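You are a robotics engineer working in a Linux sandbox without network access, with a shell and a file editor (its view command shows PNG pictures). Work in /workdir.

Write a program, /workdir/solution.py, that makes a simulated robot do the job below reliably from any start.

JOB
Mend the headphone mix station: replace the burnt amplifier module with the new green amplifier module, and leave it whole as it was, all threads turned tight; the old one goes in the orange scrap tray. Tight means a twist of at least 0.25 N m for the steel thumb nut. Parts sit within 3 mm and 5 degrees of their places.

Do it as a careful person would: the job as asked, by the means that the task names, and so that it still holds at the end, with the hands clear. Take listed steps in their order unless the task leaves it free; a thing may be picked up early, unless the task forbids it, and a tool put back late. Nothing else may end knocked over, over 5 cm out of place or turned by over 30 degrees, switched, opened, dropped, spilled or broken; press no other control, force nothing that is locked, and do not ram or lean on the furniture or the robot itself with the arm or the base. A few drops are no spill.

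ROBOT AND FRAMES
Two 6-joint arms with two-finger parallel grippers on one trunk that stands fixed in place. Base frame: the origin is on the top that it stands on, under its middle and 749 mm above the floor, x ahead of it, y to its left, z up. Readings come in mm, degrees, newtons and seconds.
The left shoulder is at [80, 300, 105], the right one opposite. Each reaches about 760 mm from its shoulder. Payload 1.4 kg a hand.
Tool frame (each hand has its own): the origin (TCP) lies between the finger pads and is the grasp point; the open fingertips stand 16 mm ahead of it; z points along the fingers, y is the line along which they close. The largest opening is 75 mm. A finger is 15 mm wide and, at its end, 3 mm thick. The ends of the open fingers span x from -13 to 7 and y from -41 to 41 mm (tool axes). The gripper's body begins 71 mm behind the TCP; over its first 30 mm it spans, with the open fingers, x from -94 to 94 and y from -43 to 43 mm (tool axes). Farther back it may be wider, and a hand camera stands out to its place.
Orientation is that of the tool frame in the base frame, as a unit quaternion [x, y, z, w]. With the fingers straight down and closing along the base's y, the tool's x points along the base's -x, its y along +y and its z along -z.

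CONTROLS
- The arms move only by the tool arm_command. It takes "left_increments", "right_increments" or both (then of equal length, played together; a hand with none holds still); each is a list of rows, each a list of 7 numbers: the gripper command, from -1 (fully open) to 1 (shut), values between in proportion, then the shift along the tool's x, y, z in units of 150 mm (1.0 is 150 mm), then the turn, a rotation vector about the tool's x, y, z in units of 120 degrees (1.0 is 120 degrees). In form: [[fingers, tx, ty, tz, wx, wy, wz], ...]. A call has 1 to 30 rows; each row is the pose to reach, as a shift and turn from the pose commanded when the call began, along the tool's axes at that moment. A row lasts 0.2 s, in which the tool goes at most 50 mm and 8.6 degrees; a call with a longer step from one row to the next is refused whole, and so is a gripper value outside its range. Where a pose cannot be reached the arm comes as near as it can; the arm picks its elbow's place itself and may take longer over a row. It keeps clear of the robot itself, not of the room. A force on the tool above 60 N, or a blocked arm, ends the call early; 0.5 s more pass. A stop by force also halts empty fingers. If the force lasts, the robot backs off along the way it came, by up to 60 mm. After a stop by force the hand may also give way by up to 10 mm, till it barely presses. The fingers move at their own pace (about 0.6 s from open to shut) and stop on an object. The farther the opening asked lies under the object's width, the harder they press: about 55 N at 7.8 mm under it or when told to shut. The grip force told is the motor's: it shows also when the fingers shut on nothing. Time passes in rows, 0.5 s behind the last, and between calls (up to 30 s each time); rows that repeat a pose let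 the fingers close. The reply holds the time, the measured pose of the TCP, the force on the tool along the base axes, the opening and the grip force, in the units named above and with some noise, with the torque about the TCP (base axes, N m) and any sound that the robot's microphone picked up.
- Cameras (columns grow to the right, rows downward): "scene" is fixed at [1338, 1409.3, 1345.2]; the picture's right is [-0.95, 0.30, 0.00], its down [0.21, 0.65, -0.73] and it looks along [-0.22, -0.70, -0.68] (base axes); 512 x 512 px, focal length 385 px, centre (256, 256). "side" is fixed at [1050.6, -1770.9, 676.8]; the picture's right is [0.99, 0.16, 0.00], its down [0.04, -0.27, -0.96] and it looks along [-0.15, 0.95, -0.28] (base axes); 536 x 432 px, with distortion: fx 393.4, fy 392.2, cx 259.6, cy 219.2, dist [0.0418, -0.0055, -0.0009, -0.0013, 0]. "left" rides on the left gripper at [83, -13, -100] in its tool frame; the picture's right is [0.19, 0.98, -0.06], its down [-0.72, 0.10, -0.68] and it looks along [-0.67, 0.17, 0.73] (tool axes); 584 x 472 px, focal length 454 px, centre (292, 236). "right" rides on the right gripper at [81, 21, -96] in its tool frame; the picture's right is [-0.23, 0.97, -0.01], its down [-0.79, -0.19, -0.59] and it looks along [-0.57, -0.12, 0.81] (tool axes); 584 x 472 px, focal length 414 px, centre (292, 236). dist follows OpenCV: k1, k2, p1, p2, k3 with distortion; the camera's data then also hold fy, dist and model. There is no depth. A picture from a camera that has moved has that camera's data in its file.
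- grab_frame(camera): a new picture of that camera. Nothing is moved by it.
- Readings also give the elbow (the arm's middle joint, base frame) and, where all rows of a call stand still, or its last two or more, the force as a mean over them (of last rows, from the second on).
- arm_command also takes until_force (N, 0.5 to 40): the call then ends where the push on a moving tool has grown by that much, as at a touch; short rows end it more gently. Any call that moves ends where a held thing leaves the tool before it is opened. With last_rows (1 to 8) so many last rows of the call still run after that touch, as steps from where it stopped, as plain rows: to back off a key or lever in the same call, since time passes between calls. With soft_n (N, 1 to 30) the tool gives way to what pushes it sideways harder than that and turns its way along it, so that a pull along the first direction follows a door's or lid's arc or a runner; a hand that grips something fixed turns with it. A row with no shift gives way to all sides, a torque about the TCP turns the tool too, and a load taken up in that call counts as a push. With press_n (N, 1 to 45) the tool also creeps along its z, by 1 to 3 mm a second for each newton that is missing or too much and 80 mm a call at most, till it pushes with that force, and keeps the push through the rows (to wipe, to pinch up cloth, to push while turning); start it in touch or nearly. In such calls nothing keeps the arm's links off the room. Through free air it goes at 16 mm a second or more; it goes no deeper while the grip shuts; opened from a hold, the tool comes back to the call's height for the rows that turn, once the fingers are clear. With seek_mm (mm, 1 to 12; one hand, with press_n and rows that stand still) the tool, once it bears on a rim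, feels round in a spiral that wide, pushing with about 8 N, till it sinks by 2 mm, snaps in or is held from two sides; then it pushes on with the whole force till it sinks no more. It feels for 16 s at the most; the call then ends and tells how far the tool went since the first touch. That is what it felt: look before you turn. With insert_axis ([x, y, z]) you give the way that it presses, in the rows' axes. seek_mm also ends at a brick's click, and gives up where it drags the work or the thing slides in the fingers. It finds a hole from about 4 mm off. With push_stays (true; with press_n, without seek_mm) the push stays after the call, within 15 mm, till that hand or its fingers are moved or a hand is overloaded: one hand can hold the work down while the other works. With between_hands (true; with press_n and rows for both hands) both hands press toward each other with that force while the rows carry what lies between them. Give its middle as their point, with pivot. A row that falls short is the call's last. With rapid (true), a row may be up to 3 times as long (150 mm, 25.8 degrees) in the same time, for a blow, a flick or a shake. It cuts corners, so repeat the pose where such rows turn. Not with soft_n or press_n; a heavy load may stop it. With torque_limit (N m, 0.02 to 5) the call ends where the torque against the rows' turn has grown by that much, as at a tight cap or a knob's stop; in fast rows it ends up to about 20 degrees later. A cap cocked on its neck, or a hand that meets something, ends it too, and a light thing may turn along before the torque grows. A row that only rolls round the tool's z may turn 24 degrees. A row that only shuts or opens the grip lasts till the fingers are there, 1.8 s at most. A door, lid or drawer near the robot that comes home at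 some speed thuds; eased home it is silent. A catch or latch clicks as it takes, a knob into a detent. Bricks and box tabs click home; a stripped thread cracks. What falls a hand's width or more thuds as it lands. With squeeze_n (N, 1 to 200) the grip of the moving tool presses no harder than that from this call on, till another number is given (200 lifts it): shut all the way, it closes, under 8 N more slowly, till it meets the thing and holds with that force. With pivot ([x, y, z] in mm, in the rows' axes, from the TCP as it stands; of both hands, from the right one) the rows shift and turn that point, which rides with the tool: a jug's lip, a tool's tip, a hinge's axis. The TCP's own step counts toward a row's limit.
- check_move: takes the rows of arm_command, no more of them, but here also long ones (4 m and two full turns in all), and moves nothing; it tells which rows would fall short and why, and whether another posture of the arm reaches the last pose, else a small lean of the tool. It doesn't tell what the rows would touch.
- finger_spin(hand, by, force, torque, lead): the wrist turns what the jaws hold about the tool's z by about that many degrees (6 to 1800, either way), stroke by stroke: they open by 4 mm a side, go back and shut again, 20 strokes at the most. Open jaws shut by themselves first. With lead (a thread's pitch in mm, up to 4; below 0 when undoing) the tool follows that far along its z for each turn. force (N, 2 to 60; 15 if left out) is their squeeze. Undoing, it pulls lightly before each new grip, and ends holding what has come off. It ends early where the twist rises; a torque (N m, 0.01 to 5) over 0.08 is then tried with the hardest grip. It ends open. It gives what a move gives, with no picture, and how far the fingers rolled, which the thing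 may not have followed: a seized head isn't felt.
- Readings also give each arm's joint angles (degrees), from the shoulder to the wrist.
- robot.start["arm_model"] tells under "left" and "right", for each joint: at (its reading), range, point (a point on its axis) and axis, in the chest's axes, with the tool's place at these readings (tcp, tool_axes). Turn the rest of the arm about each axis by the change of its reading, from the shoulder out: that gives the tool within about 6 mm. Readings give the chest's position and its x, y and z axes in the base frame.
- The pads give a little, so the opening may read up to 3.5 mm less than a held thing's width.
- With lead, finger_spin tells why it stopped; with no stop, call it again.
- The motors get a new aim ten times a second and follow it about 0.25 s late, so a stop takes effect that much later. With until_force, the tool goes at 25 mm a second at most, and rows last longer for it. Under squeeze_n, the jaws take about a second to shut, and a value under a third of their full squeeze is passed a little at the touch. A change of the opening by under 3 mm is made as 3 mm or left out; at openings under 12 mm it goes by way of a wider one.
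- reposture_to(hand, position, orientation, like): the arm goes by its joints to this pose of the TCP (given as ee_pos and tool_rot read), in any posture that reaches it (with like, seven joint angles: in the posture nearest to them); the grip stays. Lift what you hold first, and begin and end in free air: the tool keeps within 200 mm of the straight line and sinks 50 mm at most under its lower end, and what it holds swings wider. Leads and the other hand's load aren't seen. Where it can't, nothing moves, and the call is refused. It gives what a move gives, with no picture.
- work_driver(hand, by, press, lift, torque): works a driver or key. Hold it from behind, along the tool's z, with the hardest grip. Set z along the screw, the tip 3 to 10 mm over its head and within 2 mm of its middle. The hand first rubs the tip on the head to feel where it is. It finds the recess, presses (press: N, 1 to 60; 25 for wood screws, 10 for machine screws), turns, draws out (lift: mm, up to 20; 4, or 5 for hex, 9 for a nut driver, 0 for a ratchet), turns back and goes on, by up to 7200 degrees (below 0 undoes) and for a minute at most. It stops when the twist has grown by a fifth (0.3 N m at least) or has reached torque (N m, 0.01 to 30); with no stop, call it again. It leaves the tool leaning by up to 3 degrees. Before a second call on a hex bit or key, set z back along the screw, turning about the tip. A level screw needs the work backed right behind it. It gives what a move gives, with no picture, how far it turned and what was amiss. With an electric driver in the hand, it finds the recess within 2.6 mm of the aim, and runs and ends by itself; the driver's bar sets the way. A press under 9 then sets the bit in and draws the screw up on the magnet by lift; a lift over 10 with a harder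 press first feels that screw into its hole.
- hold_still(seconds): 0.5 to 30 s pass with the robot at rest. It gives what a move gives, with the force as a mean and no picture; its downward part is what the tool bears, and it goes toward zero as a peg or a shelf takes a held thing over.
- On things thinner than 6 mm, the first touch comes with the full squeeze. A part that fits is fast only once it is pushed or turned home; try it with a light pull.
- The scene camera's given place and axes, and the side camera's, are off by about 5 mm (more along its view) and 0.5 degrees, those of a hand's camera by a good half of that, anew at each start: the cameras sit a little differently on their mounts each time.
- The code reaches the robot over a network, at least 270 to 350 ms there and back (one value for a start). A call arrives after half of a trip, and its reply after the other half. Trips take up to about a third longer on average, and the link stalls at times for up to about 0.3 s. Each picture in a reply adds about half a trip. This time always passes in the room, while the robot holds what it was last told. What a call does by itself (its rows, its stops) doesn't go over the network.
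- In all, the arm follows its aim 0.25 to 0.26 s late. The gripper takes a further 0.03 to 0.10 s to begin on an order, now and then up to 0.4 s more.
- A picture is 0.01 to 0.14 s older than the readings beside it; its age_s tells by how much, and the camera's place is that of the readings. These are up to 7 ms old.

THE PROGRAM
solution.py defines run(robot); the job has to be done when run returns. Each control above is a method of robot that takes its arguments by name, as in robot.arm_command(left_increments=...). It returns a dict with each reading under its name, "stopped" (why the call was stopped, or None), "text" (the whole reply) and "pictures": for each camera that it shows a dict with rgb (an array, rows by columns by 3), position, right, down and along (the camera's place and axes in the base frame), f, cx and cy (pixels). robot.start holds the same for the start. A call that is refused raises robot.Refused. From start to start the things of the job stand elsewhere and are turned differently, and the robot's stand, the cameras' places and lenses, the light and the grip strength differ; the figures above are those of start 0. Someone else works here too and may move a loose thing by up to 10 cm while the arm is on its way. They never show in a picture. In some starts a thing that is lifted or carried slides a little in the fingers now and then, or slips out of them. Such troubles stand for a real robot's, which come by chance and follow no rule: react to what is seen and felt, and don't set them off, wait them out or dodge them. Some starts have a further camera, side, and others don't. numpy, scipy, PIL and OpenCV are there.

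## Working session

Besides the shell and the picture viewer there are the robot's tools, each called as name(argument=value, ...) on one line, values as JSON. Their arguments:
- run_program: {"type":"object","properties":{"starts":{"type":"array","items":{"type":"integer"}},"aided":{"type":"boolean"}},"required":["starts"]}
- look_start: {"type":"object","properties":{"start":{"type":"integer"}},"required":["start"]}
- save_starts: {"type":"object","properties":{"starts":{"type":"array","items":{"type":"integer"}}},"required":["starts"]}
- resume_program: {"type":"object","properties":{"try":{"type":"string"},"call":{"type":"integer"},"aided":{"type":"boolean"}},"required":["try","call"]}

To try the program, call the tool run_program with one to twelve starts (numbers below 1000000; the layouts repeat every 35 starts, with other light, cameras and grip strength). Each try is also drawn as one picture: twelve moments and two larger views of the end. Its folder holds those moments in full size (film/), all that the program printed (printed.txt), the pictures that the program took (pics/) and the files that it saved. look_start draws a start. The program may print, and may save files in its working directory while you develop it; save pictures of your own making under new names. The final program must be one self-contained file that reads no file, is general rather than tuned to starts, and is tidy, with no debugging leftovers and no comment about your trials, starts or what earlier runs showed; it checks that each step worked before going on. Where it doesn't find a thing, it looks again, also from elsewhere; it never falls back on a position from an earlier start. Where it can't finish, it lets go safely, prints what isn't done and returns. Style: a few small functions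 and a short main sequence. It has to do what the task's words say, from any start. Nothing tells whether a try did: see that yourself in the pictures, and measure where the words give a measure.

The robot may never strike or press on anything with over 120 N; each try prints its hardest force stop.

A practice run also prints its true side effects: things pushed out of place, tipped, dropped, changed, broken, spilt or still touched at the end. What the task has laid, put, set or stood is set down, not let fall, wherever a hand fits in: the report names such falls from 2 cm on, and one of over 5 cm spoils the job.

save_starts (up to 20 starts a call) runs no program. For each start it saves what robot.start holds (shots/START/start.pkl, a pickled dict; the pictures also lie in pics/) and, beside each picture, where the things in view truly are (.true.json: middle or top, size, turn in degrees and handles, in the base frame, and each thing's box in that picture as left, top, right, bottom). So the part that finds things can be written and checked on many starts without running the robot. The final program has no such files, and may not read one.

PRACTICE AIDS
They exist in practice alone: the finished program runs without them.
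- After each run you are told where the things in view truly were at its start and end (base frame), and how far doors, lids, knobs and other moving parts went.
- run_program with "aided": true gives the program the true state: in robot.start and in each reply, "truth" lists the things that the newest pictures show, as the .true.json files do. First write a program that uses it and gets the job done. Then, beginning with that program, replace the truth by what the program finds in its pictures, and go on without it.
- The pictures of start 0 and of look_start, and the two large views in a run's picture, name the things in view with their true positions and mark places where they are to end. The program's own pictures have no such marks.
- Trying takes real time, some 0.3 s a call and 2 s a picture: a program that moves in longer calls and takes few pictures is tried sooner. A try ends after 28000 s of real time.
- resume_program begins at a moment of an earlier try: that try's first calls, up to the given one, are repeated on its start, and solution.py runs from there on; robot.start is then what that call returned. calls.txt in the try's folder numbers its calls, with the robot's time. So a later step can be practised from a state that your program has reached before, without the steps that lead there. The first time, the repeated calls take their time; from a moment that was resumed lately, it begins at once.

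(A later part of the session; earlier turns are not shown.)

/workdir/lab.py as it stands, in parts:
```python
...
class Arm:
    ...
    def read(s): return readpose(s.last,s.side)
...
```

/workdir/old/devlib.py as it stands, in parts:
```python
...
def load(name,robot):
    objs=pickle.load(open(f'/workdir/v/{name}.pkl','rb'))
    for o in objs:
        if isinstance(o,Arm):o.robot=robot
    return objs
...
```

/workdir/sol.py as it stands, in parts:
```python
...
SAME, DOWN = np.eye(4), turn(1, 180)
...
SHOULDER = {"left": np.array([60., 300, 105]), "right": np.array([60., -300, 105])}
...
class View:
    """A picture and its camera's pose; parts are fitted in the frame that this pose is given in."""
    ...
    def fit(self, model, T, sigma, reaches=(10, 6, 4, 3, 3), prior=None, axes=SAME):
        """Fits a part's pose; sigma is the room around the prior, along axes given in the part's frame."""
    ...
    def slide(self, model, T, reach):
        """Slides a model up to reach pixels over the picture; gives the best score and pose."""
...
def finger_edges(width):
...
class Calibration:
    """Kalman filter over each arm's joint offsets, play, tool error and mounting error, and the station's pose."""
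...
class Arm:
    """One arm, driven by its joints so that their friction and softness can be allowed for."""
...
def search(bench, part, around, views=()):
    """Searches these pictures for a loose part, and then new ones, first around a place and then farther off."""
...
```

```bash
cd /workdir && cat > wd.py <<'E'
import glob,re,collections,numpy as np,sys
for d in sorted(glob.glob('runs/'+sys.argv[1]+'_start*')):
    try:L=open(d+'/log.txt').read().split('\n')
    except: continue
    W=collections.defaultdict(list);cur=None
    for l in L:
        m=re.search(r'> take +(left|right) ([a-z ]+) \(',l)
        if m:cur=(m[1],m[2].split()[-1])
        m=re.search(r'check_hand (left|right).* w([0-9.]+)',l)
        if m and cur and m[1]==cur[0]:W[cur].append(float(m[2]));cur=None
    print(d[5:].replace('_start','/'),' | '.join(f'{k[0][0]}{k[1][:3]} {min(v)}-{max(v)}' for k,v in sorted(W.items(),key=lambda k:k[0][::-1])))
E
python wd.py '0[45][0-9]'; grep -B5 "fingers missed" runs/052_start37/log.txt | cut -c1-170
```

```text
040/5 rkno 19.9-19.9
042/3 rfac 29.7-29.7 | rkno 20.0-20.0 | lmod 29.1-29.1
043/3 rnut 24.1-24.1
044/2 lnut 24.8-24.8 | rnut 24.4-24.4
044/3 rnut 24.3-24.8
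044/9 rnut 23.8-24.9
045/2 rfac 29.6-30.0 | lkno 19.6-20.0 | rkno 19.2-20.0 | lmod 29.2-29.2 | rmod 28.9-28.9 | lnut 22.9-24.4 | rnut 23.3-24.8
045/26 lfac 29.6-29.8 | rkno 19.7-20.1 | lmod 29.1-29.2 | rmod 29.1-29.1 | lnut 23.1-24.5 | rnut 24.0-24.7
045/3 rfac 29.7-29.8 | rkno 19.4-20.0 | lmod 29.0-29.0 | rmod 29.1-29.1 | rnut 23.4-24.8
045/9 rfac 29.7-29.7 | rkno 19.3-19.9 | rmod 29.1-29.1 | rnut 23.8-24.9
047/61 lfac 29.6-29.6 | lkno 19.2-19.2 | rkno 19.8-20.0 | lmod 29.2-29.2 | rmod 29.1-29.1 | lnut 23.1-24.8 | rnut 24.4-25.0
047/71 rfac 29.6-29.6 | lkno 20.1-20.1 | rkno 19.4-20.1 | rmod 29.3-29.3 | rnut 23.2-25.1
047/84 rfac 29.5-29.5 | lkno 19.8-19.8 | rkno 19.4-20.2 | lmod 29.2-29.2 | lnut 23.0-24.5 | rnut 23.4-24.8
047/9 rfac 29.7-29.7 | rkno 19.3-19.9 | lmod 29.1-29.1 | rmod 29.1-29.1 | rnut 23.5-24.9
049/119 rfac 29.7-29.7 | lkno 19.8-19.8 | rkno 19.1-20.1 | lmod 29.0-29.0 | rmod 29.0-29.0 | lnut 23.1-24.8 | rnut 23.1-24.8
049/44 rfac 29.6-29.9 | rkno 19.0-20.1 | rmod 28.9-29.2 | lnut 23.1-23.1 | rnut 23.1-24.8
049/48 lfac 29.4-29.8 | lkno 19.8-19.8 | rkno 19.2-19.8 | lmod 29.1-29.1 | lnut 23.4-25.0 | rnut 23.0-25.0
049/96 lfac 29.6-29.6 | rkno 19.8-20.0 | lmod 29.0-29.0 | rmod 29.1-29.1 | lnut 23.1-23.1 | rnut 23.1-23.8
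050/131 rfac 29.6-29.6 | rkno 19.8-20.0 | lmod 29.1-29.1 | rmod 29.1-29.1 | lnut 23.1-24.7 | rnut 23.7-25.0
050/154 rfac 29.6-29.6 | lkno 20.0-20.0 | rkno 19.2-20.0 | lmod 28.8-29.2 | rmod 29.2-29.2 | lnut 23.2-24.8 | rnut 23.2-24.8
050/43 rfac 29.6-29.6 | lkno 20.0-20.0 | rkno 20.0-20.0 | lmod 28.9-29.2 | lnut 24.4-24.8 | rnut 24.4-24.4
050/79 rfac 29.5-29.5 | rkno 19.4-20.2 | rmod 29.2-29.2 | rnut 23.0-24.8
051/106 rfac 29.6-29.8 | rkno 19.4-20.0 | rmod 29.0-29.1 | rnut 23.0-25.0
051/57 rfac 29.8-29.8 | rkno 19.4-20.1 | lmod 29.2-29.2 | rmod 29.1-29.1 | rnut 23.1-24.8
051/64 rfac 29.9-29.9 | rkno 19.3-20.0 | lmod 29.0-29.2 | rmod 29.2-29.2 | rnut 23.0-24.8
051/68 rfac 29.9-29.9 | lkno 19.8-20.0 | rkno 19.3-23.9 | rmod 29.0-29.0 | lnut 23.5-23.5 | rnut 23.9-25.1
051/70 rfac 29.7-29.7 | rkno 19.2-20.1 | lmod 29.7-29.7 | rmod 29.1-29.1 | lnut 23.1-24.0 | rnut 23.4-24.6
052/37 rfac 29.6-29.8 | lkno 19.7-19.7 | rkno 19.5-19.9 | lmod 29.0-29.2 | rmod 29.2-29.2 | lnut 23.3-24.8 | rnut 23.3-24.6
052/38 rfac 29.6-29.6 | lkno 19.8-19.9 | rkno 19.8-19.9 | lmod 29.1-29.1 | rmod 29.1-29.1 | lnut 23.2-24.3 | rnut 23.2-24.7
052/39 rfac 29.7-29.7 | lkno 19.8-20.0 | rkno 19.4-20.0 | lmod 29.0-29.0 | rmod 29.3-29.3 | lnut 23.3-25.1 | rnut 23.3-25.1
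052/40 rfac 29.7-29.7 | rkno 19.4-20.0 | lmod 29.0-29.3 | rmod 29.3-29.3 | lnut 24.9-24.9 | rnut 23.3-25.1
052/41 rfac 29.6-29.6 | lkno 19.8-20.0 | rkno 19.8-20.0 | lmod 29.0-29.2 | lnut 24.1-25.0 | rnut 23.1-25.0
052/42 rfac 29.6-29.6 | rkno 19.4-20.0 | rmod 29.0-29.0 | rnut 23.2-24.9
053/45 rfac 29.6-29.6 | lkno 19.9-19.9 | rkno 19.1-19.9 | lmod 28.9-28.9 | rmod 29.2-29.2 | lnut 23.0-24.6 | rnut 23.0-24.6
053/46 rfac 29.7-29.8 | rkno 19.4-19.9 | rmod 29.0-29.2 | rnut 23.1-24.7
053/47 rfac 29.7-29.7 | lkno 19.2-19.9 | rkno 19.9-19.9 | lmod 29.0-29.0 | lnut 23.1-24.5 | rnut 23.1-24.8
053/50 rfac 29.7-29.9 | rkno 19.3-20.0 | lmod 29.0-29.4 | rmod 29.0-29.0 | lnut 23.0-24.8 | rnut 23.5-24.8
053/51 lfac 29.6-29.6 | lkno 19.4-20.1 | rkno 19.7-19.7 | lmod 29.2-29.2 | lnut 23.5-24.8 | rnut 23.1-24.8
053/78 rfac 29.6-29.8 | lkno 19.8-20.0 | rkno 19.2-20.0 | lmod 29.0-29.0 | lnut 24.6-24.8 | rnut 23.2-24.8
055/47 rfac 29.7-29.7 | lkno 19.9-19.9 | rkno 19.2-19.9 | lmod 29.0-29.0 | lnut 24.1-24.8 | rnut 23.1-24.5
056/52 lfac 29.6-29.8 | lkno 19.8-19.9 | rkno 19.8-19.8 | lmod 29.1-29.1 | lnut 23.4-24.9 | rnut 23.2-24.9
056/53 rfac 29.7-29.8 | rkno 19.3-20.0 | lmod 29.1-29.4 | rmod 29.0-29.0 | lnut 23.2-24.5 | rnut 23.2-24.7
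056/54 lkno 19.3-19.5 | rkno 19.3-20.0 | rnut 23.2-24.6
056/55 rfac 29.7-29.9 | rkno 19.8-20.0 | rmod 29.2-29.2 | lnut 23.0-24.8 | rnut 24.4-25.1
056/56 lfac 29.6-29.6 | lkno 19.4-20.1 | rkno 19.7-19.7 | lmod 28.9-29.2 | rmod 29.2-29.2 | lnut 24.1-24.8 | rnut 23.1-24.8
056/58 rfac 29.8-29.8 | rkno 19.7-19.8 | rmod 29.1-29.1 | rnut 23.2-24.8
056/59 rfac 29.6-29.6 | rkno 19.5-19.9 | rmod 29.2-29.2 | lnut 23.4-24.6 | rnut 23.0-24.6
```

```bash
cd /workdir && cat src/g_seeing.py; sed -n 1,35p src/c_parts.py
```

```text
# ------------------------------------------------------------------ finding things

WITHIN_REACH = np.array([(x, y, 0) for x in range(-80, 520, 40) for y in range(-660, 661, 40)
                         if (x > 100 or abs(y) > 420) and np.hypot(x - 60, abs(y) - 300) < (540 if abs(y) < 420 else 390)])
STATION_HEIGHTS = PLATE_TOP + np.arange(-40, 41, 20)  # as an arm sees them before it is calibrated


def best_of(matches):
    return max(matches, key=lambda match: match.worth, default=Match(None))


def best_slide(view, part, guesses, reach):
    return max((view.slide(part.edges, T, reach) for T in guesses), key=lambda found: found[0])[1]


def viewpoint(bench, arm, points, wanted, distance, others, visited=()):
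    """A new posture, clear of the other arm's, from which the camera shows much that is wanted, and how well it shows each point."""
    q = bench.random.uniform((-130, -45, 35, 0, -55, -110), (130, 60, 160, 82, 55, 110), (30000, 6))
    tools = bench.calibration.tool(arm.side, q)
    cameras = tools @ arm.mount
    ok = (cameras[:, 2, 2] < -.62) & (cameras[:, 2, 3] < 1.25 * distance) & (arm.slack(q) > 4)
    ok &= tools[:, 2, 3] > 55 + np.where(on_chart(bench.leeway, tools[:, :3, 3]) > 55, bench.table, CLUTTER)
    ok = np.flatnonzero(ok & (gap_to_boxes(tools[:, None, :3, 3], 55, bench.boxes()) > 0))[:3000]
    q, cameras = q[ok], cameras[ok]
    rays = np.float32(points) - np.float32(cameras[:, None, :3, 3])
    view = arm.view(arm.robot.start["pictures"][arm.side])
    room = cv2.distanceTransform(np.pad(1 - view.covered[1:-1, 1:-1], 1), cv2.DIST_L2, 3)
    in_view = np.clip(sample(room, view.pixel(rays @ np.float32(cameras[:, :3, :3]))) / 30 - .5, 0, 1)
    shown = in_view * (rays[..., 2] < -.6 * norm(rays)) * np.minimum(distance / norm(rays), 1) ** 4
    merit = shown @ wanted / (1 + np.abs(q - arm.q).max(1) / 400)
    for camera in visited:
        merit *= np.clip(norm((cameras - camera)[:, :3, 3]) / 80, .3, 1)
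    for batch in np.array_split(np.argsort(-merit), 50):
        for k in batch[np.min([bench.gap(arm, q[batch], other=other) for other in others], 0) > 35]:
            return merit[k], arm, q[k], shown[k]
    return 0, arm, arm.q, 0


def look_around(bench, points, count, distance, arms=(), wanted=1.0):
    """Takes pictures, each from where it shows most of the points that are still unseen."""
    wanted, visited = wanted * np.ones(len(points)), []
    for _ in range(count):
        options = [viewpoint(bench, arm, points, wanted, distance, [REST[arm.other.side]], visited) for arm in arms or bench.arms]
        _, arm, q, shown = max(options, key=lambda option: option[0])
        wanted *= 1 - .85 * shown
        with contextlib.suppress(OutOfReach):
            bench.rest(arm.other)
            bench.travel(arm, q)
        visited.append(bench.calibration.tool(arm.side, q) @ arm.mount)
        yield arm, arm.look()


def on_seat(bench, part, T):
    off = apply(inv(bench.station @ part.home), T[:3, 3])
    return norm(off[:2]) < 5 and abs(off[2]) < part.entry + 3 and tilt_of(T) < 12


def can_rest(bench, part, T):
    """Whether a small part can lie like that: on something, and not within anything."""
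    middle = apply(T, part.patch[0])
    on_case = np.all(np.abs(apply(inv(bench.station), middle)[:2]) < (110, 65))
    free = gap_to_boxes(middle[None], 5, bench.boxes(part)) > 0 or on_seat(bench, part, T)
    return free and -3 < middle[2] - bench.table < 38 + PLATE_TOP * on_case


def refit(bench, view, part, T, spins=(0,)):
    """Fits a loose part near T, trying it spun about its own axis; a small part has to show its colour, too."""
    sigma = [10, 10, 10, part.slant, part.slant, 10] if tilt_of(T) < 10 else [10] * 6
    match = view.fit(part.edges, T, sigma, (8, 5, 4, 3, 3))
    match = best_of([match] + [view.fit(part.edges, match.T @ turn(2, spin), sigma, (4, 3, 3)) for spin in spins])
    middle, radius = part.patch
    painted = view.share_painted(apply(match.T, middle + grid(*[(-.45, 0, .45)] * 3).T * radius), part.colour)
    return match if part not in bench.small or painted > .4 and can_rest(bench, part, match.T) else Match(T)


def detect(bench, view, part, heights, region=True):
    """The best match for a part that lies at one of these heights over the table, in a region of the chart."""
    (middle, radius), matches = part.patch, []
    for height in heights:
        for place in view.patches(part.colour, radius, bench.table + height + middle[2], 1 + 3 // len(heights), region):
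            reach = .8 * radius * view.f / norm(place - view.camera[:3, 3]) + 6
            for lie in part.lies:
                guesses = level(*place, np.arange(0, 360, 10)) @ lie @ inv(shift(*middle))
                matches.append(refit(bench, view, part, best_slide(view, part, guesses, reach)))
    matches.sort(key=lambda match: match.worth)
    return best_of(refit(bench, view, part, match.T, part.spins) for match in matches[-5:])


def track(bench, view, part, T):
    """The best match for a part that lies much as at T."""
    guesses = [shift(*k * (view.camera - T)[:3, 3]) @ T for k in (0, -.08, .08)]
    return best_of(refit(bench, view, part, view.slide(part.edges, guess, 45)[1], part.spins) for guess in guesses)


def sweep(view, part, T):
    """The likeliest pose of the faceplate or the case, if it was shoved and turned from T."""
    return best_slide(view, part, level(*T[:3, 3], 0) @ level(*grid(*[range(-105, 106, 35)] * 2, [0], range(0, 360, 5))), 39)


def detect_near(bench, view, part, T):
    """The best match for a part that lies near T, on whichever face."""
    if part is bench.plate:
        return track(bench, view, part, sweep(view, part, T))
    middle = apply(T, part.patch[0])
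    return detect(bench, view, part, [middle[2] - part.patch[0][2] - bench.table], norm((CHART - middle)[..., :2]) < 30)


def as_expected(view, match, T):
    """Whether a match, though perhaps faint, shows a part just where it should be."""
    return match.share > .45 and match.count > 20 and norm(np.subtract(*view.project([match.T[:3, 3], T[:3, 3]]))) < 15


def locate(bench, view, part):
    """Refines the pose of a loose part; tells whether it is still about where it was."""
    match = track(bench, view, part, part.T)
    if match.share < .8 or tilt_of(match.T) > 30:
        fresh = detect_near(bench, view, part, part.T)
        match = fresh if fresh.worth > max(match.worth + .6, 1.3) else match
    if seen := match.worth > 1.3 or as_expected(view, match, part.T):
        part.T = match.T
    return seen


def agree(bench, part, a, b):
    """Whether two matches are good, and show the same."""
    near = norm(apply(a.T, part.patch[0]) - apply(b.T, part.patch[0])) < 6 + .4 * part.patch[1] and tilt_of(inv(a.T) @ b.T) < 20
    return near and min(a.worth, b.worth) > 1.1 and a.share + b.share > 1.5 - .025 * bench.caution


def confirm(bench, part, T):
    """Tells whether two close looks from different sides show a loose part near T, and notes how it lies."""
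    views, guesses = [], []
    for _, view in look_around(bench, apply(T, part.corners), 4, 190):
        views.append(view)
        guesses += [match.T for match in (track(bench, view, part, T), detect_near(bench, view, part, T)) if match.worth > 1.1]
        pairs = [pair for guess in guesses for pair in itertools.combinations([track(bench, view, part, guess) for view in views], 2)
                 if agree(bench, part, *pair)]
        if pairs:
            part.T, part.astray = best_of(max(pairs, key=lambda pair: pair[0].worth + pair[1].worth)).T, False
            bench.admit(part, 90 + 1.3 * part.patch[1])
        if pairs or len(guesses) < 2 * len(views) - 3:
            break
    return bool(pairs)


def search(bench, part, around, views=()):
    """Searches these pictures for a loose part, and then new ones, first around a place and then farther off."""
    points = WITHIN_REACH + (0, 0, bench.table)
    further = look_around(bench, points, 16, 330, wanted=.01 + np.exp(-norm((points - around[:3, 3])[:, :2]) / 70))
    levels = [(4, room_in(~bench.top) < 80), (PLATE_TOP + BOARD * (not bench.plate.seated), bench.footprint(bench.case))]
    matches, wrong = [], []
    for count, batch in enumerate(itertools.chain([views], ([view] for _, view in further))):
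        matches += [detect(bench, view, part, [height], region) for view in batch for height, region in levels]
        match = best_of(match for match in matches if match.worth > max(2.5 - .2 * count, 1.2)
                        and all(norm((match.T - other.T)[:3, 3]) > 25 or match.worth > other.worth + .3 for other in wrong))
        if match.T is not None:
            if confirm(bench, part, match.T):
                return
            wrong.append(match)
    raise Trouble(f"the {part.name} is nowhere to be seen")


def find(bench, part):
    """Looks at a loose part from near by, and searches if it is not where it was."""
    if not confirm(bench, part, part.T):
        search(bench, part, part.T)
    if part in bench.small and on_seat(bench, part, part.T):
        part.seated, part.rise = True, max((part.T - bench.station @ part.home)[2, 3] - 1, 0)
        raise Trouble(f"the {part.name} is on its seat")


def sight(bench, arm, view, anywhere=False):
    """Finds the station in a picture, which refines its pose and the arm's calibration; gives the match or None."""
    top = bench.plate if bench.plate.seated else bench.case
    for effort in range(2 + anywhere):
        T = sweep(view, top, bench.station) if effort > 1 else bench.station
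        errors = level(0, 0, *grid((-15, 0, 15), (-5, 0, 5))) if effort else [SAME]
        T = best_slide(view, top, view.camera @ errors @ inv(view.camera) @ T, 120 if effort else 21)
        match = view.fit(top.edges, T, [10, 10, 10, 5, 5, 5], (12, 8, 6, 4, 3, 3))
        if match.share > .4 + .15 * effort and match.count > 60 * effort if effort else match.worth > 1.1:
            bench.calibration.update(arm.side, arm.q, match)
            return match


def check_hand(arm, view, fresh=False):
    """Sees how the held part sits in the fingers, and assumes no more slip than the picture calls for."""
    if not arm.holds:
        raise Trouble(f"the {arm.part.name} is not in the fingers")
    expected, (depths, angles) = arm.tool @ inv(arm.grasp), grid((-6, 0, 6, 12), range(-16, 17, 8))
    slid = best_slide(view, arm.part, arm.tool @ shift(z=depths) @ turn(1, angles) @ inv(arm.grasp), 30)
    options = [(expected, [.01] * 6), (expected, [1.5, 1, .8, 1.5, 1.5, 3]), (slid, [9, 3, 9, 6, 12, 18])][fresh:]
    matches = [view.fit(arm.part.edges, T, sigma, (6, 4, 3, 3), expected, arm.grasp) for T, sigma in options]
    match = next(match for match in matches if match.share >= max(other.share for other in matches) - .07)
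    if match.worth > 1:
        arm.grasp = inv(match.T) @ arm.tool
    view.cover(apply(arm.tool @ inv(arm.grasp), arm.part.corners))
    return match


def seat_error(view, part, seat):
    """How high over its seat a part is seen and how far turned, and the weights of these two; None if it is not seen."""
    match = best_of(view.fit(part.edges, T, [.4, .4, 9, .3, .3, 20], (5, 4, 3, 3), seat)
                    for T in seat @ level(0, 0, *grid(np.arange(0, part.entry, 2), (-10, 0, 10))))
    if match.worth > 1 or as_expected(view, match, seat):
        marks = view.fit(part.marks, match.T, [1, 1, .01, .01, .01, 10], (4, 3, 3))
        return [(match.T - seat)[2, 3], yaw_of(inv(seat) @ marks.T)], [1 / match.covariance[2, 2], 1 / marks.covariance[5, 5]]


def sits_right(bench, arm, part, high, turned_by=180):
    """Tells whether a mounted part is within these limits of its place; in doubt it looks from several sides."""
    sightings = []
    for _, view in itertools.chain([(arm, arm.look())], look_around(bench, apply(bench.where(part), part.corners), 3, 190, [arm])):
        if (station := sight(bench, arm, view)) and (error := seat_error(view, part, station.T @ part.home)):
            sightings.append(error)
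            errors, weights = zip(*sightings)
            rise, spin = np.average(errors, 0, weights)
            if rise < high and abs(spin) < turned_by:
                return True
    if not sightings:
        bench.lose(part)
        raise Trouble(f"the {part.name} is not in its place")
    return False


def find_station(bench):
    """Looks from several sides until the station is seen."""
    points = WITHIN_REACH + (0, 0, bench.table + PLATE_TOP)
    wanted = np.exp(-norm(points - bench.station[:3, 3]) / 50)
    if not any(sight(bench, arm, view, anywhere=True) for arm, view in look_around(bench, points, 8, 300, wanted=wanted)):
        raise Trouble("the station is nowhere to be seen")
    bench.admit(bench.case, 190)


def chart_table(bench, arm, views):
    """Notes where the pictures of one camera show the bare, green table."""
    colours, seen = map(np.array, zip(*[view.chart(bench.table) for view in views]))
    hues = colours[..., 1:]
    near = seen & (norm(CHART - bench.station[:3, 3]) < 320)
    arm.table_hue = np.median(hues[near & (hues[..., 0] < np.median(hues[near][:, 0]))], 0)
    bare = np.uint8(seen & (CHART[..., 0] < bench.front) & (norm((hues - arm.table_hue) * (1, .6)) < .13))
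    bench.bare |= np.any([cv2.morphologyEx(mask, cv2.MORPH_OPEN, np.ones((5, 5))) for mask in bare], 0)
    bench.top = cv2.morphologyEx(np.uint8(bench.bare), cv2.MORPH_CLOSE, np.ones((91, 91)), borderValue=0) + bench.bare > 0


def survey(bench):
    """Finds the station, calibrates both arms on it, and finds the tray, the new module and the bare table."""
    shots, match = {arm: [(arm.q, arm.look())] for arm in bench.arms}, Match(None)
    for count, (arm, view) in enumerate(look_around(bench, WITHIN_REACH, 24, 480)):
        shots[arm].append((arm.q, view))
        if match.worth < 4:
            match = best_of([match, detect(bench, view, bench.plate, STATION_HEIGHTS)])
        if count > 9 and match.worth > 1:
            break
    else:
        raise Trouble("the station is nowhere to be seen")
    bench.calibration.restart_station(match.T)
    for arm in bench.arms:
        arm.find_camera([view for _, view in shots[arm]])
    for distance, wanted in ((330, 1), (200, 3)):
        for arm in bench.arms:
            views = look_around(bench, apply(bench.station, grid(range(-90, 91, 30), (-40, 0, 40), [0]).T), wanted + 4, distance, [arm])
            good = list(itertools.islice(((arm.q, view) for _, view in views if sight(bench, arm, view, anywhere=True)), wanted))
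            if len(good) < wanted:
                raise Trouble(f"the {arm.side} camera does not find the station")
            shots[arm].append(good[0])
        bench.explored = True
        bench.admit(bench.case, 190)
    for arm in bench.arms:
        for q, view in shots[arm]:
            view.camera = bench.calibration.tool(arm.side, q) @ arm.mount
        chart_table(bench, arm, [view for _, view in shots[arm]])
    views = [view for arm in bench.arms for _, view in shots[arm]]
    search(bench, bench.tray, bench.station, views)
    search(bench, bench.new, bench.tray.T, views)


# ------------------------------------------------------------------ the parts
# The station's frame lies in the middle of the faceplate's top, x along the knobs, y towards the meter.

PLATE_TOP = 43  # over the table
BLACK, GREY, WHITE, CREAM = (30, 30, 30), (150, 140, 145), (235, 225, 225), (240, 200, 140)
KNOB_COLOURS = {"red": (200, 30, 40), "yellow": (235, 185, 30), "green": (30, 140, 60),
                "blue": (25, 70, 170), "white": WHITE}
SHAFTS = [np.array([x, -32., 0]) for x in range(-84, 85, 42)]
STUDS = [np.array([x, 34., 0]) for x in (-86, 86)]
BOARD = -30.3  # the circuit board's top


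def finger_edges(width):
    def model(eye):
        edges = []
        for s in (-1, 1):
            tip, knee, root, back, heel, front = (np.array([x, s * (width / 2 + y), z]) for x, y, z in (
                (6.6, 2.94, 14.4), (6.73, 7.53, -12.55), (7.2, 25, -55.3), (-6.7, 0, 14.4), (-40, 1.1, -30), (6.6, 0, 14.4)))
            edges += [line(tip + .08 * (knee - tip), knee + .1 * (tip - knee), (0, s, 0), n=12),
                      line(knee + .08 * (root - knee), root + .2 * (knee - root), (0, s, 0), n=14),
                      line(front + (0, .8 * s, .3), front + (0, 2 * s, .3), (0, 0, 1), n=2)]
            if s * eye[1] < width / 2 - 4:
                edges += [line(back + .1 * (heel - back), heel, (0, -s, 0), n=16),
                          line(front + .15 * (back - front), back + .2 * (front - back), (0, -s, 0), n=5)]
        return np.vstack(edges)
    return model


def finger_hulls(width):
    """Convex pieces of the fingers and their slide, in the tool's frame."""
    cuts = [(15.5, -7, 3), (-12.5, -26, 7.6), (-56, -50, 26), (-90, -50, 27)]
    hulls = [[(x, s * (width / 2 + y), z) for z, back, thick in pair for x in (7, back) for y in (0, thick)]
             for s in (-1, 1) for pair in zip(cuts, cuts[1:])]
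    return hulls + [list(itertools.product((7, -60), (-70, 70), (-62, -100)))]
```

```bash
cd /workdir && cat src/b_vision.py src/d_calibration.py; cat devlib.py; cat runs/057_start334/pics/148_right.json
```

```text
# ------------------------------------------------------------------ pictures and edge models
# An edge model is a function of the eye's position (in the part's frame).  It returns rows of
# [point, direction out across the edge, tangent, colour contrast across the edge].

MIX = np.array([[.333, .333, .333], [1.2, -1.2, 0], [.5, .5, -1]], np.float32)
ANY = np.zeros(3)
COARSE, MARGIN = 3, 80
CELL = 3
CHART = np.concatenate(np.meshgrid(np.arange(-150, 660, CELL), np.arange(-780, 780, CELL), 0), -1)


def log_colour(rgb):
    """Brightness and two colour differences, all but free of the lighting."""
    return np.log(np.asarray(rgb, np.float32) + 20) @ MIX.T


def contrast(inside, outside):
    d = log_colour(outside) - log_colour(inside)
    return d / norm(d)


def likeness(colours, rgb):
    """From 0 to 1, how much these logarithmic colours resemble a paint, which glare may make pale."""
    brightness, *hue = log_colour(rgb)
    depth = np.clip(colours[..., 1:] @ hue / norm(hue) ** 2, .35, 1)
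    unlike = np.hypot(.2 * (colours[..., 0] - brightness), norm(colours[..., 1:] - depth[..., None] * hue))
    return np.sqrt(depth) * np.exp(-(unlike / (.32 + .15 * norm(hue))) ** 2)


def line(a, b, out, colour=ANY, n=8):
    a, b = np.array(a, float), np.array(b, float)
    t = (np.arange(n) + .5) / n
    return np.c_[a + t[:, None] * (b - a), np.tile(np.r_[out, (b - a) / norm(b - a), colour], (n, 1))]


def circle(centre, radius, colour=ANY, n=24):
    a = (np.arange(n) + .5) * 2 * np.pi / n
    out = np.c_[np.cos(a), np.sin(a), 0 * a]
    return np.c_[centre + radius * out, out, -out[:, 1], out[:, 0], 0 * a, np.tile(colour, (n, 1))]


def rectangle(centre, length, width, colour=ANY, step=5):
    corners = np.add(centre, np.array([[-1, -1, 0], [1, -1, 0], [1, 1, 0], [-1, 1, 0]]) * (length / 2, width / 2, 0))
    outs = [(0, -1, 0), (1, 0, 0), (0, 1, 0), (-1, 0, 0)]
    return np.vstack([line(corners[i], corners[(i + 1) % 4], outs[i], colour, int((length, width)[i % 2] / step) + 1)
                      for i in range(4)])


def stripe(a, b, width, colour, n):
    """The two edges of a level line of this width."""
    out = np.cross((0, 0, 1), np.subtract(b, a)) / norm(np.subtract(b, a))
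    return np.vstack([line(a + s * width / 2 * out, b + s * width / 2 * out, s * out, colour, n) for s in (-1, 1)])


def flanks(eye, centre, radius, low, high, colour=ANY, n=4):
    """The two outlines of an upright cylinder."""
    d = eye[:2] - centre[:2]
    half = np.arccos(min(radius / (norm(d) + 1e-9), 1))
    outs = [np.array([np.cos(a), np.sin(a), 0]) for a in np.arctan2(d[1], d[0]) + np.array([half, -half])]
    return np.vstack([line(centre + radius * o + (0, 0, low), centre + radius * o + (0, 0, high), o, colour, n)
                      for o in outs])


def facing(edges, eye, sign=1):
    """The edges on the side towards the eye, or with sign -1 on the far side."""
    return edges[sign * ((eye - edges[:, :3]) * edges[:, 3:6]).sum(1) > 0]


def unhidden(edges, eye, cylinders=(), boxes=()):
    """Drops the edges behind upright cylinders (x, y, radius, low, high) or boxes (low, high)."""
    P = edges[:, :3] + .6 * edges[:, 3:6]
    D = np.where(np.abs(eye - P) < 1e-9, 1e-9, eye - P)
    hidden = np.zeros(len(P), bool)
    for x, y, radius, low, high in cylinders:
        q = P[:, :2] - (x, y)
        a, b = (D[:, :2] ** 2).sum(1), (q * D[:, :2]).sum(1)
        root = np.sqrt(np.maximum(b * b - a * ((q * q).sum(1) - radius ** 2), 0))
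        t0, t1 = (low - P[:, 2]) / D[:, 2], (high - P[:, 2]) / D[:, 2]
        enter = np.maximum((-b - root) / a, np.minimum(t0, t1))
        hidden |= np.minimum((root - b) / a, np.maximum(t0, t1)) > np.maximum(enter, 0) + 1e-3
    for low, high in boxes:
        t0, t1 = (np.array(low) - P) / D, (np.array(high) - P) / D
        hidden |= np.maximum(t0, t1).min(1) > np.maximum(np.minimum(t0, t1).max(1), 0) + 1e-3
    return edges[~hidden]


def turned(eye, profile, colour=ANY):
    """The outline of a part that is turned about z; its profile is (radius, height) from the bottom up."""
    corners = np.array([(0, profile[0][1]), *profile, (0, profile[-1][1])])
    normals = np.diff(corners, axis=0)[:, ::-1] * (1, -1)
    edges = [flanks(eye, np.zeros(3), r, low + .5, high - .5, colour, int((high - low) / 2))
             for (r, low), (same, high) in itertools.pairwise(profile) if r == same and high - low > 3]
    for (r, z), faces in zip(profile, itertools.pairwise(normals / norm(normals)[:, None])):
        ring = circle((0, 0, z), r, colour, 32)
        lit = np.c_[((eye - ring[:, :3]) * ring[:, 3:6]).sum(1), np.full(32, eye[2] - z)] @ np.transpose(faces) > 0
        ring[:, 3:6] = ring[:, 3:6] * sum(faces)[0] + (0, 0, sum(faces)[1])
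        edges.append(ring[lit[:, 0] != lit[:, 1]])
    return np.vstack(edges)


def camera_pose(picture):
    u, _, vt = np.linalg.svd(np.array([picture["right"], picture["down"], picture["along"]]).T)
    return pose(u @ vt, picture["position"])


def sample(image, uv):
    uv = uv.astype(np.float32)
    return cv2.remap(image, uv[..., 0], uv[..., 1], cv2.INTER_LINEAR, borderMode=cv2.BORDER_REPLICATE)


def room_in(mask):
    """How far each cell of the chart lies within a mask."""
    return CELL * cv2.distanceTransform(np.pad(np.uint8(mask)[1:-1, 1:-1], 1), cv2.DIST_L2, 5)


def on_chart(chart, points):
    cells = np.nan_to_num((points - CHART[0, 0])[..., 1::-1] / CELL).round().clip(0, np.subtract(chart.shape, 1)).astype(int)
    return chart[cells[..., 0], cells[..., 1]]


class Match:
    """A fitted pose, the share and number of edge points that agree, and the pose's covariance."""

    def __init__(self, T, share=0.0, count=0, covariance=1e4 * np.eye(6)):
        self.T, self.share, self.count, self.covariance = T, share, count, covariance
        self.worth = (share - .5) * np.sqrt(count)


class View:
    """A picture and its camera's pose; parts are fitted in the frame that this pose is given in."""

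    def __init__(self, picture, camera):
        self.picture, self.rgb, self.f, self.camera = picture, picture["rgb"], picture["f"], camera
        self.centre = np.array([picture["cx"], picture["cy"]]) - .5
        self.soft = cv2.GaussianBlur(self.rgb.astype(np.float32), (0, 0), .7)
        self.covered = np.zeros(self.rgb.shape[:2], np.uint8)
        self.size = np.array(self.covered.shape[::-1])

    def pixel(self, Q):
        return Q[..., :2] / np.maximum(Q[..., 2:], 1) * self.f + self.centre

    def project(self, points):
        return self.pixel(apply(inv(self.camera), points))

    def cover(self, points):
        """Marks the outline of these points as hiding what lies behind it."""
        Q = apply(inv(self.camera), points)
        if Q[:, 2].max() > 10:
            hull = cv2.convexHull(self.pixel(np.maximum(Q, (-1e9, -1e9, 5))).round().astype(np.int32))
            cv2.fillConvexPoly(self.covered, hull, 1)
            cv2.polylines(self.covered, [hull], True, 1, 8)

    def shows(self, uv):
        inside = ((uv > 3) & (uv < self.size - 4)).all(-1)
        uv = np.where(inside[..., None], uv, 0).round().astype(int)
        return inside & (self.covered[uv[..., 1], uv[..., 0]] == 0)

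    def chart(self, height):
        """The colours of a level plane as seen from above, and where the picture shows it well."""
        points = CHART + (0, 0, height)
        uv, away = self.project(points), norm(points - self.camera[:3, 3])
        return log_colour(sample(self.soft, uv)), self.shows(uv) & (away < 2.1 * (self.camera[2, 3] - height))

    def patches(self, colour, radius, height, count, region=True):
        """The places on a level plane that look most like a round patch of this colour."""
        colours, seen = self.chart(height)
        blurred = cv2.GaussianBlur(np.dstack([colours * seen[..., None], seen]), (0, 0), .45 * radius / CELL)
        colours = blurred[..., :3] / (blurred[..., 3:] + 1e-6)
        around = [np.where(np.roll(seen, step, (0, 1)), norm(colours - np.roll(colours, step, (0, 1))), .3)
                  for step in circle(ANY, 2 * radius / CELL, n=8)[:, :2].round().astype(int)]
        score = np.tanh(2 * np.sort(around, 0)[:4].mean(0)) * likeness(colours, colour) * seen * region
        peaks = (score > .02) & (score == cv2.dilate(score, np.ones((radius, radius))))
        return CHART[peaks][np.argsort(-score[peaks])[:count]] + (0, 0, height)

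    def share_painted(self, points, colour):
        """The share of these points that show a paint, or glare that may hide it."""
        uv = self.project(points)
        rgb, shown = sample(self.soft, uv[None])[0], self.shows(uv)
        return np.sum(shown & ((likeness(log_colour(rgb), colour) > .2) | (rgb.min(1) > 190))) / max(shown.sum(), 1)

    def outline(self, model, C):
        """The model's edges for a pose in the camera's frame, with their pixels and normals."""
        edges = model(inv(C)[:3, 3])
        Q = apply(C, edges[:, :3])
        edges, Q = edges[Q[:, 2] > 20], Q[Q[:, 2] > 20]
        uv = self.pixel(Q)
        out, along = (self.pixel(Q + .1 * edges[:, k:k + 3] @ C[:3, :3].T) - uv for k in (3, 6))
        normals = along[:, ::-1] * (1, -1) / (norm(along)[:, None] + 1e-12)
        return edges, uv, normals * np.where((normals * out).sum(1) < 0, -1, 1)[:, None]

    def edge_offsets(self, uv, normals, colours, reach):
        """How far along each normal the nearest fitting edge lies, and its strength."""
        steps = np.arange(-reach - 2, reach + 3.0)
        spots = uv[:, None] + steps[:, None] * normals[:, None]
        rgb = sum(sample(self.soft, spots + k * (normals[:, ::-1] * (-1, 1))[:, None]) for k in (-1, 0, 1)) / 3
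        profile = log_colour(rgb)
        change, steps = profile[:, 2:] - profile[:, :-2], steps[1:-1]
        rise = np.where(colours.any(1)[:, None], np.einsum("nkc,nc->nk", change, colours), norm(change))
        rise *= rise > .45 * norm(change)
        peaks = rise * (rise >= np.roll(rise, 1, 1)) * (rise > np.roll(rise, -1, 1))
        peaks[:, [0, -1]] = 0
        worth = np.minimum(peaks, .25 + .2 * peaks) * np.exp(-.5 * (steps / (.7 * reach)) ** 2)
        n, k = np.arange(len(uv)), worth.argmax(1).clip(2, len(steps) - 3)
        plain = rgb[:, 2:] - rgb[:, :-2]
        near = np.einsum("nkc,nc->nk", plain[n[:, None], k[:, None] + np.arange(-2, 3)], plain[n, k])
        m = near[:, 1:4].argmax(1)
        a, b, c = near[n, m], near[n, m + 1], near[n, m + 2]
        return steps[k] + m - 1 + np.clip(.5 * (a - c) / np.minimum(a - 2 * b + c, -1e-6), -.5, .5), peaks[n, k]

    def fit(self, model, T, sigma, reaches=(10, 6, 4, 3, 3), prior=None, axes=SAME):
        """Fits a part's pose; sigma is the room around the prior, along axes given in the part's frame."""
        C, expected = inv(self.camera) @ T, inv(self.camera) @ (T if prior is None else prior)
        scaled = np.transpose([log6(inv(axes) @ exp6(.01 * step) @ axes) / .01 / sigma for step in np.eye(6)])
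        stiffness = scaled.T @ scaled
        for reach in reaches:
            edges, uv, normals = self.outline(model, C)
            seen = self.shows(uv)
            if seen.sum() < 8:
                return Match(T)
            edges, uv, normals = edges[seen], uv[seen], normals[seen]
            offsets, strength = self.edge_offsets(uv, normals, edges[:, 9:], reach)
            goal = (uv * normals).sum(1) + offsets
            for cut in (1.3 * reach, .65 * reach, .43 * reach):
                Q = apply(C, edges[:, :3])
                miss = goal - (self.pixel(Q) * normals).sum(1)
                pull = np.c_[normals, -(normals * Q[:, :2]).sum(1) / Q[:, 2]] * self.f / Q[:, 2:] @ C[:3, :3]
                J = np.c_[pull, np.radians(np.cross(edges[:, :3], pull))]
                weight = np.clip((strength - .03) / .12, 0, 1) * np.clip(1 - (miss / cut) ** 2, 0, 1) ** 2
                information = J.T @ (J * weight[:, None]) + stiffness
                C = C @ exp6(np.linalg.solve(information, J.T @ (weight * miss) - stiffness @ log6(inv(expected) @ C)))
        good = (np.abs(miss) < 1) & (strength > .05)
        return Match(self.camera @ C, good.mean(), good.sum(), np.linalg.inv(information))

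    @functools.lru_cache(1)
    def gradients(self):
        small = cv2.resize(log_colour(self.soft), None, fx=1 / COARSE, fy=1 / COARSE, interpolation=cv2.INTER_AREA)
        clear = cv2.resize(self.covered, small.shape[1::-1], interpolation=cv2.INTER_NEAREST)[..., None] == 0
        return [cv2.Sobel(cv2.GaussianBlur(small, (0, 0), .6), -1, 1 - k, k, ksize=1) * clear for k in (0, 1)]

    @functools.lru_cache(256)
    def response(self, direction, *colour):
        """Coarse map of how well, from 0 to 60, the picture shows an edge of this direction and contrast."""
        (gx, gy), (c, s) = self.gradients(), np.float32([np.cos(direction * np.pi / 8), np.sin(direction * np.pi / 8)])
        across, along = gx * c + gy * s, gx * s - gy * c
        power, stray = (np.einsum("ijc,ijc->ij", g, g) for g in (across, along))
        fitting = np.maximum(across @ np.float32(colour), 0) ** 2 if any(colour) else power
        return np.pad(np.uint8(60 * fitting / (power + 2 * stray + .02)), MARGIN)

    def slide(self, model, T, reach):
        """Slides a model up to reach pixels over the picture; gives the best score and pose."""
        m, C = min(int(reach / COARSE), MARGIN // 2), inv(self.camera) @ T
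        edges, uv, normals = self.outline(model, C)
        cells = ((uv + .5) / COARSE - .5).round().astype(int)
        directions = (np.arctan2(normals[:, 1], normals[:, 0]) * 8 / np.pi).round().astype(int) % 16
        near = ((cells >= -m) & (cells < self.size // COARSE + m)).all(1)
        score = np.zeros((2 * m + 1, 2 * m + 1), np.uint16)
        for (u, v), direction, colour in zip((cells[near] + MARGIN).tolist(), directions[near].tolist(), edges[near, 9:].tolist()):
            score += self.response(direction, *colour)[v - m:v + m + 1, u - m:u + m + 1]
        dv, du = (np.array(np.unravel_index(score.argmax(), score.shape)) - m) * COARSE / self.f
        if C[2, 3] > 40:
            return score.max(), self.camera @ shift(du * C[2, 3], dv * C[2, 3]) @ C
        return score.max(), T


# ------------------------------------------------------------------ calibration


class Calibration:
    """Kalman filter over each arm's joint offsets, play, tool error and mounting error, and the station's pose."""

    ARM_SIGMA = np.array([[1.5, 1.2, 1.5, 2.5, 2, 2.5], [.13, .08, .08, .16, .16, .08],
                          [.8, .6, .8, .25, .25, .6], [3, 3, 3, .5, .7, .01]])
    PLACE = dict(zip(SHOULDER, np.arange(48).reshape(2, 4, 6)))

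    def __init__(self):
        self.x = np.zeros(52)
        self.P = np.diag(np.append([self.ARM_SIGMA] * 2, [30.] * 4) ** 2)

    def offsets(self, side):
        return self.x[self.PLACE[side][0]]

    def mounting(self, side):
        return exp6(self.x[self.PLACE[side][3]])

    def tool(self, side, q, x=None):
        """The tool's true pose at these joint readings."""
        offsets, play, tool, mounting = (self.x if x is None else x)[self.PLACE[side]]
        return forward(side, q + offsets + play, exp6(mounting)) @ exp6(tool)

    def joints(self, side, T):
        """The joint readings at which the tool truly has this pose."""
        offsets, play, tool, mounting = self.x[self.PLACE[side]]
        return inverse(side, T @ inv(exp6(tool)), exp6(mounting)) - offsets - play

    @property
    def station(self):
        return level(*self.x[-4:])

    def restart_station(self, T):
        """Forgets where the station was; it stands near T."""
        self.x[-4:] = *T[:3, 3], yaw_of(T)
        self.P[-4:, -4:] += np.eye(4) * 30 ** 2

    def moved(self, side, travel):
        """Joints that turn lose what was known of their play, and the offsets drift with the posture."""
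        offsets, play = self.PLACE[side][:2]
        keep = np.ones_like(self.x)
        keep[play] = .5 * np.exp(-np.abs(travel) / 20) + .5 * np.exp(-np.abs(travel) / 1)
        self.x, self.P = self.x * keep, self.P * np.outer(keep, keep)
        self.P[play, play] += (1 - keep[play] ** 2) * self.ARM_SIGMA[1] ** 2
        self.P[offsets, offsets] += 5e-5 * np.abs(travel)

    def update(self, side, q, match):
        """Takes in a sighting of the station."""
        in_tool = inv(self.tool(side, q)) @ match.T
        self.moved(side, np.full(6, .3))

        def miss(x):
            return log6(inv(self.tool(side, q, x) @ in_tool) @ level(*x[-4:]))
        noise = match.covariance + np.diag(np.square([.1, .1, .15, .08, .08, .06]))
        self.P[-4:, -4:] += np.diag(np.square([.15, .15, 0, .04]))
        x, H = self.x, np.zeros((6, len(self.x)))
        for first in (True, False):
            error = miss(x)
            for k in np.append(self.PLACE[side], range(-4, 0)):
                H[:, k] = (miss(x + .01 * np.eye(len(x))[k]) - error) / .01
            if first and error @ np.linalg.solve(H @ self.P @ H.T + noise, error) > 25:
                self.P[-4:, -4:] += np.diag(np.square([norm(error[:2]), norm(error[:2]), 0, error[5]]))
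            gain = self.P @ H.T @ np.linalg.inv(H @ self.P @ H.T + noise)
            x = self.x - gain @ (error + H @ (self.x - x))
        self.x, self.P = x, self.P - gain @ H @ self.P
        self.P = (self.P + self.P.T) / 2


import sys;sys.path.insert(0,'/workdir')
import sol
from sol import *
import pickle,os,time,functools
from dev import loadrec
np.set_printoptions(suppress=True,precision=2,linewidth=220)
LOG=None
def log(*a):
    global LOG
    if LOG is None: LOG=open('log.txt','w')
    print(*a,file=LOG,flush=True)
class Rec:
    def __init__(s,robot,count=0):
        s.count=count;s._r=robot;s.start=robot.start;s.Refused=robot.Refused;s.t=0
    def __getattr__(s,n):
        f=getattr(s._r,n)
        def g(**k):
            r=f(**k);s.count+=1;s.t=r.get('t',s.t)
            odd=[l for l in r['text'].split('\n') if not l.startswith(('left_','right_','chest','t:','stops so','stopped in','every row is')) and 'joints allow' not in l] if n!='grab_frame' else []
            if n!='grab_frame' and r['stopped']:odd.append(r['stopped'])
            if odd:log('   !',s.count,[l[:260] for l in odd])
            return r
        return g
class NoRobot: count=0
def bsave(fn,b):
    r=b.arms[0].robot
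    for a in b.arms:a.robot=None
    b.count=r.count;pickle.dump(b,open(fn,'wb'))
    for a in b.arms:a.robot=r
def bload(fn,robot=None):
    b=pickle.load(open(fn,'rb'));robot=Rec(robot,b.count) if robot else NoRobot()
    for a in b.arms:a.robot=robot
    return b
def P(T): return '(%.1f %.1f %.1f y%.1f t%.1f)'%(*T[:3,3],yaw_of(T),tilt_of(T)) if T is not None else '-'
def getviews(fn):
    out=[]
    for tag,side,pic,cam,tool,w in pickle.load(open(fn,'rb')):
        v=View(pic,cam);v.tag,v.side,v.tool,v.width=tag,side,tool,w
        for h in finger_hulls(w):v.cover(apply(tool,h))
        out.append(v)
    return out
def getview(run,n):
    "a view that a traced run took at call n"
    d=pickle.load(open(f'{run}/view_{n:04d}.pkl','rb'));d['pic']['rgb']=cv2.imdecode(d['pic']['rgb'],1)
    v=View(d['pic'],d['cam']);v.__dict__.update(d)
    for h in finger_hulls(v.width):v.cover(apply(v.tool,h))
    return v
def rect(v,T,z,xr,yr,s=4,gridstep=10):
    X,Y=np.meshgrid(np.arange(xr[0],xr[1],1/s),np.arange(yr[1],yr[0],-1/s))
    uv=v.project(apply(T,np.stack([X,Y,0*X+z],-1)));im=cv2.remap(v.rgb[...,::-1].copy(),*uv.astype(np.float32).transpose(2,0,1),cv2.INTER_CUBIC)
    if gridstep:
        for x in range(-200,200,gridstep):
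            for y in range(-200,200,gridstep):
                cv2.circle(im,(int((x-xr[0])*s),int((yr[1]-y)*s)),2 if x%50==0 and y%50==0 else 1,(0,0,255) if x and y else (255,255,0),-1)
    return im
def draw(v,model,T,s=2,im=None,col=(255,0,255)):
    if im is None: im=cv2.resize(v.rgb[...,::-1],None,fx=s,fy=s,interpolation=cv2.INTER_CUBIC)
    e,uv,n=v.outline(model,inv(v.camera)@T)
    for p in uv[v.shows(uv)]:cv2.circle(im,tuple(int(x) for x in ((p+.5)*s-.5)*16),16,col,-1,cv2.LINE_AA,4)
    return im
def tri(obs):
    A=np.zeros((3,3));B=np.zeros(3);R=[]
    for v,T,uv in obs:
        C=inv(T)@v.camera;d=C[:3,:3]@np.r_[(np.array(uv)-v.centre)/v.f,1];d/=norm(d);P=np.eye(3)-np.outer(d,d);A+=P;B+=P@C[:3,3];R.append((P,C[:3,3]))
    x=np.linalg.solve(A,B);return x,np.round([norm(P@(x-c)) for P,c in R],1)
def bundle(views,Ts,make,p0,psig,sig=(2,2,2,.5,.5,.5),reaches=(8,5,4,3,3,3)):
    "joint fit of the dimensions p and one pose per view"
    p=np.array(p0,float);n=len(p);T0=list(Ts);Ts=list(Ts);N=n+6*len(views)
    for reach in reaches:
        A=np.zeros((N,N));g=np.zeros(N);A[:n,:n]=np.diag(1/np.square(psig));g[:n]=(np.array(p0)-p)/np.square(psig);sh=[]
        for i,(v,T) in enumerate(zip(views,Ts)):
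            C=inv(v.camera)@T;e,uv,nr=v.outline(make(p),C);s=v.shows(uv);e,uv,nr=e[s],uv[s],nr[s]
            off,st=v.edge_offsets(uv,nr,e[:,9:],reach);J=np.zeros((len(e),N))
            for k in range(n):
                e2=make(p+.01*np.eye(n)[k])(inv(C)[:3,3]);d=norm(e[:,None,:6]-e2[:,:6]);j=d.argmin(1)
                J[:,k]=((v.pixel(apply(C,e2[j,:3]))-uv)*nr).sum(1)/.01*(d.min(1)<.1)
            for k in range(6):J[:,n+6*i+k]=((v.pixel(apply(C@exp6(.01*np.eye(6)[k]),e[:,:3]))-uv)*nr).sum(1)/.01
            w=np.clip((st-.03)/.12,0,1)*np.clip(1-(off/(reach*(1 if reach>3 else .6)))**2,0,1)**2
            A+=J.T@(J*w[:,None]);g+=J.T@(w*off);k=np.arange(6)+n+6*i;A[k,k]+=1/np.square(sig);g[k]-=log6(inv(T0[i])@T)/np.square(sig)
            sh.append(((abs(off)<1)&(st>.05)).mean())
        d=np.linalg.solve(A,g);p+=d[:n];Ts=[T@exp6(d[n+6*i:n+6*i+6]) for i,T in enumerate(Ts)]
    print('p',p,'\nsd',np.sqrt(np.diag(np.linalg.inv(A)))[:n],'\nshare',np.round(sh,2));return p,Ts
{"position": [172.4, -152.9, 162.6], "right": [0.3818, 0.9242, -0.012], "down": [0.7703, -0.311, 0.5567], "along": [0.5108, -0.2218, -0.8306], "f": 466.5, "cx": 292.0, "cy": 236.0, "age_s": 0.024}
```

save_starts(starts=[334,307,308,310,311,312,314])

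```text
shots/334: start.pkl, pics/000_scene.true.json, pics/000_right.true.json, pics/000_left.true.json, pics/000_side.true.json
shots/307: start.pkl, pics/000_scene.true.json, pics/000_right.true.json, pics/000_left.true.json, pics/000_side.true.json
shots/308: start.pkl, pics/000_scene.true.json, pics/000_right.true.json, pics/000_left.true.json, pics/000_side.true.json
shots/310: start.pkl, pics/000_scene.true.json, pics/000_right.true.json, pics/000_left.true.json, pics/000_side.true.json
shots/311: start.pkl, pics/000_scene.true.json, pics/000_right.true.json, pics/000_left.true.json, pics/000_side.true.json
shots/312: start.pkl, pics/000_scene.true.json, pics/000_right.true.json, pics/000_left.true.json, pics/000_side.true.json
shots/314: start.pkl, pics/000_scene.true.json, pics/000_right.true.json, pics/000_left.true.json, pics/000_side.true.json
```

```bash
cd /workdir && cat > fc.py <<'E'
from devlib import *
import glob,json
class R: pass
def arms(s):
    r=R();r.start=pickle.load(open(f'shots/{s}/start.pkl','rb'));c=Calibration()
    return {k:Arm(r,k,c) for k in SHOULDER}
def pic(fn):
    p=json.load(open(fn[:-4]+'.json'));p['rgb']=cv2.imread(fn)[...,::-1].copy();return p
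if __name__=='__main__':
  for s in map(int,sys.argv[2:]):
    for side,a in arms(s).items():
        print(s,side,'given',a.given_mount[:3,3])
        for fn in sorted(glob.glob(f'runs/{sys.argv[1]}_start{s}/pics/*_{side}.png'))[1:16]:
            if int(fn.split('/')[-1][:3])>138:break
            v=View(pic(fn),a.given_mount);model=finger_edges(75)
            m=v.fit(model,v.slide(model,SAME,24)[1],[3,3,3,.05,.05,.05],(10,8,5,3,3),SAME)
            print('  ',fn[-13:],m.T[:3,3],'%.2f'%m.share,m.count,np.sqrt(np.diag(m.covariance))[:3])
E
python fc.py 057 334
```

```text
334 left given [ 85.27 -13.16 -97.18]
   /001_left.png [ 0.54 -2.01  0.73] 0.84 81 [0.1  0.05 0.27]
   /008_left.png [ 0.49 -2.01  0.83] 0.84 81 [0.1  0.05 0.26]
   /012_left.png [ 0.47 -2.03  0.78] 0.86 83 [0.1  0.05 0.26]
   /031_left.png [ 0.48 -2.05  0.89] 0.88 85 [0.11 0.05 0.26]
   /044_left.png [ 0.5  -2.01  0.73] 0.87 84 [0.1  0.05 0.26]
   /048_left.png [ 0.49 -2.04  0.76] 0.91 88 [0.1  0.05 0.24]
   /052_left.png [ 0.55 -2.02  0.78] 0.87 84 [0.11 0.05 0.26]
   /058_left.png [ 0.52 -2.02  1.06] 0.86 83 [0.1  0.05 0.26]
   /078_left.png [ 0.5  -2.02  0.95] 0.88 85 [0.1  0.05 0.25]
   /090_left.png [ 0.47 -2.03  0.82] 0.87 84 [0.1  0.05 0.24]
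   /096_left.png [ 0.45 -2.    0.95] 0.76 74 [0.11 0.05 0.3 ]
   /100_left.png [ 0.46 -2.01  1.29] 0.82 80 [0.12 0.06 0.29]
   /121_left.png [ 0.48 -2.02  0.66] 0.84 81 [0.1  0.05 0.26]
   /133_left.png [ 0.53 -1.98  0.45] 0.87 84 [0.1  0.05 0.25]
   /137_left.png [ 0.61 -2.14  0.79] 0.80 78 [0.11 0.06 0.27]
334 right given [ 83.15  17.8  -98.22]
   002_right.png [-0.69 -2.3   1.88] 0.58 55 [0.18 0.06 0.37]
   021_right.png [-0.01 -2.43  0.96] 0.55 52 [0.22 0.07 0.35]
   037_right.png [-0.9  -2.26  2.39] 0.55 52 [0.21 0.06 0.4 ]
   068_right.png [-1.53  1.97  3.27] 0.61 59 [0.14 0.09 0.3 ]
   072_right.png [ 0.89  3.6  -0.38] 0.54 51 [0.16 0.1  0.34]
   084_right.png [-6.08 -1.14  9.78] 0.90 88 [0.1  0.05 0.24]
   108_right.png [-6.11 -1.14  9.8 ] 0.89 87 [0.1  0.05 0.24]
   111_right.png [-6.07 -1.13  9.7 ] 0.88 86 [0.1  0.05 0.24]
   115_right.png [-6.08 -1.13  9.75] 0.90 88 [0.1  0.05 0.24]
   127_right.png [-6.06 -1.15  9.72] 0.89 87 [0.1  0.05 0.24]
```

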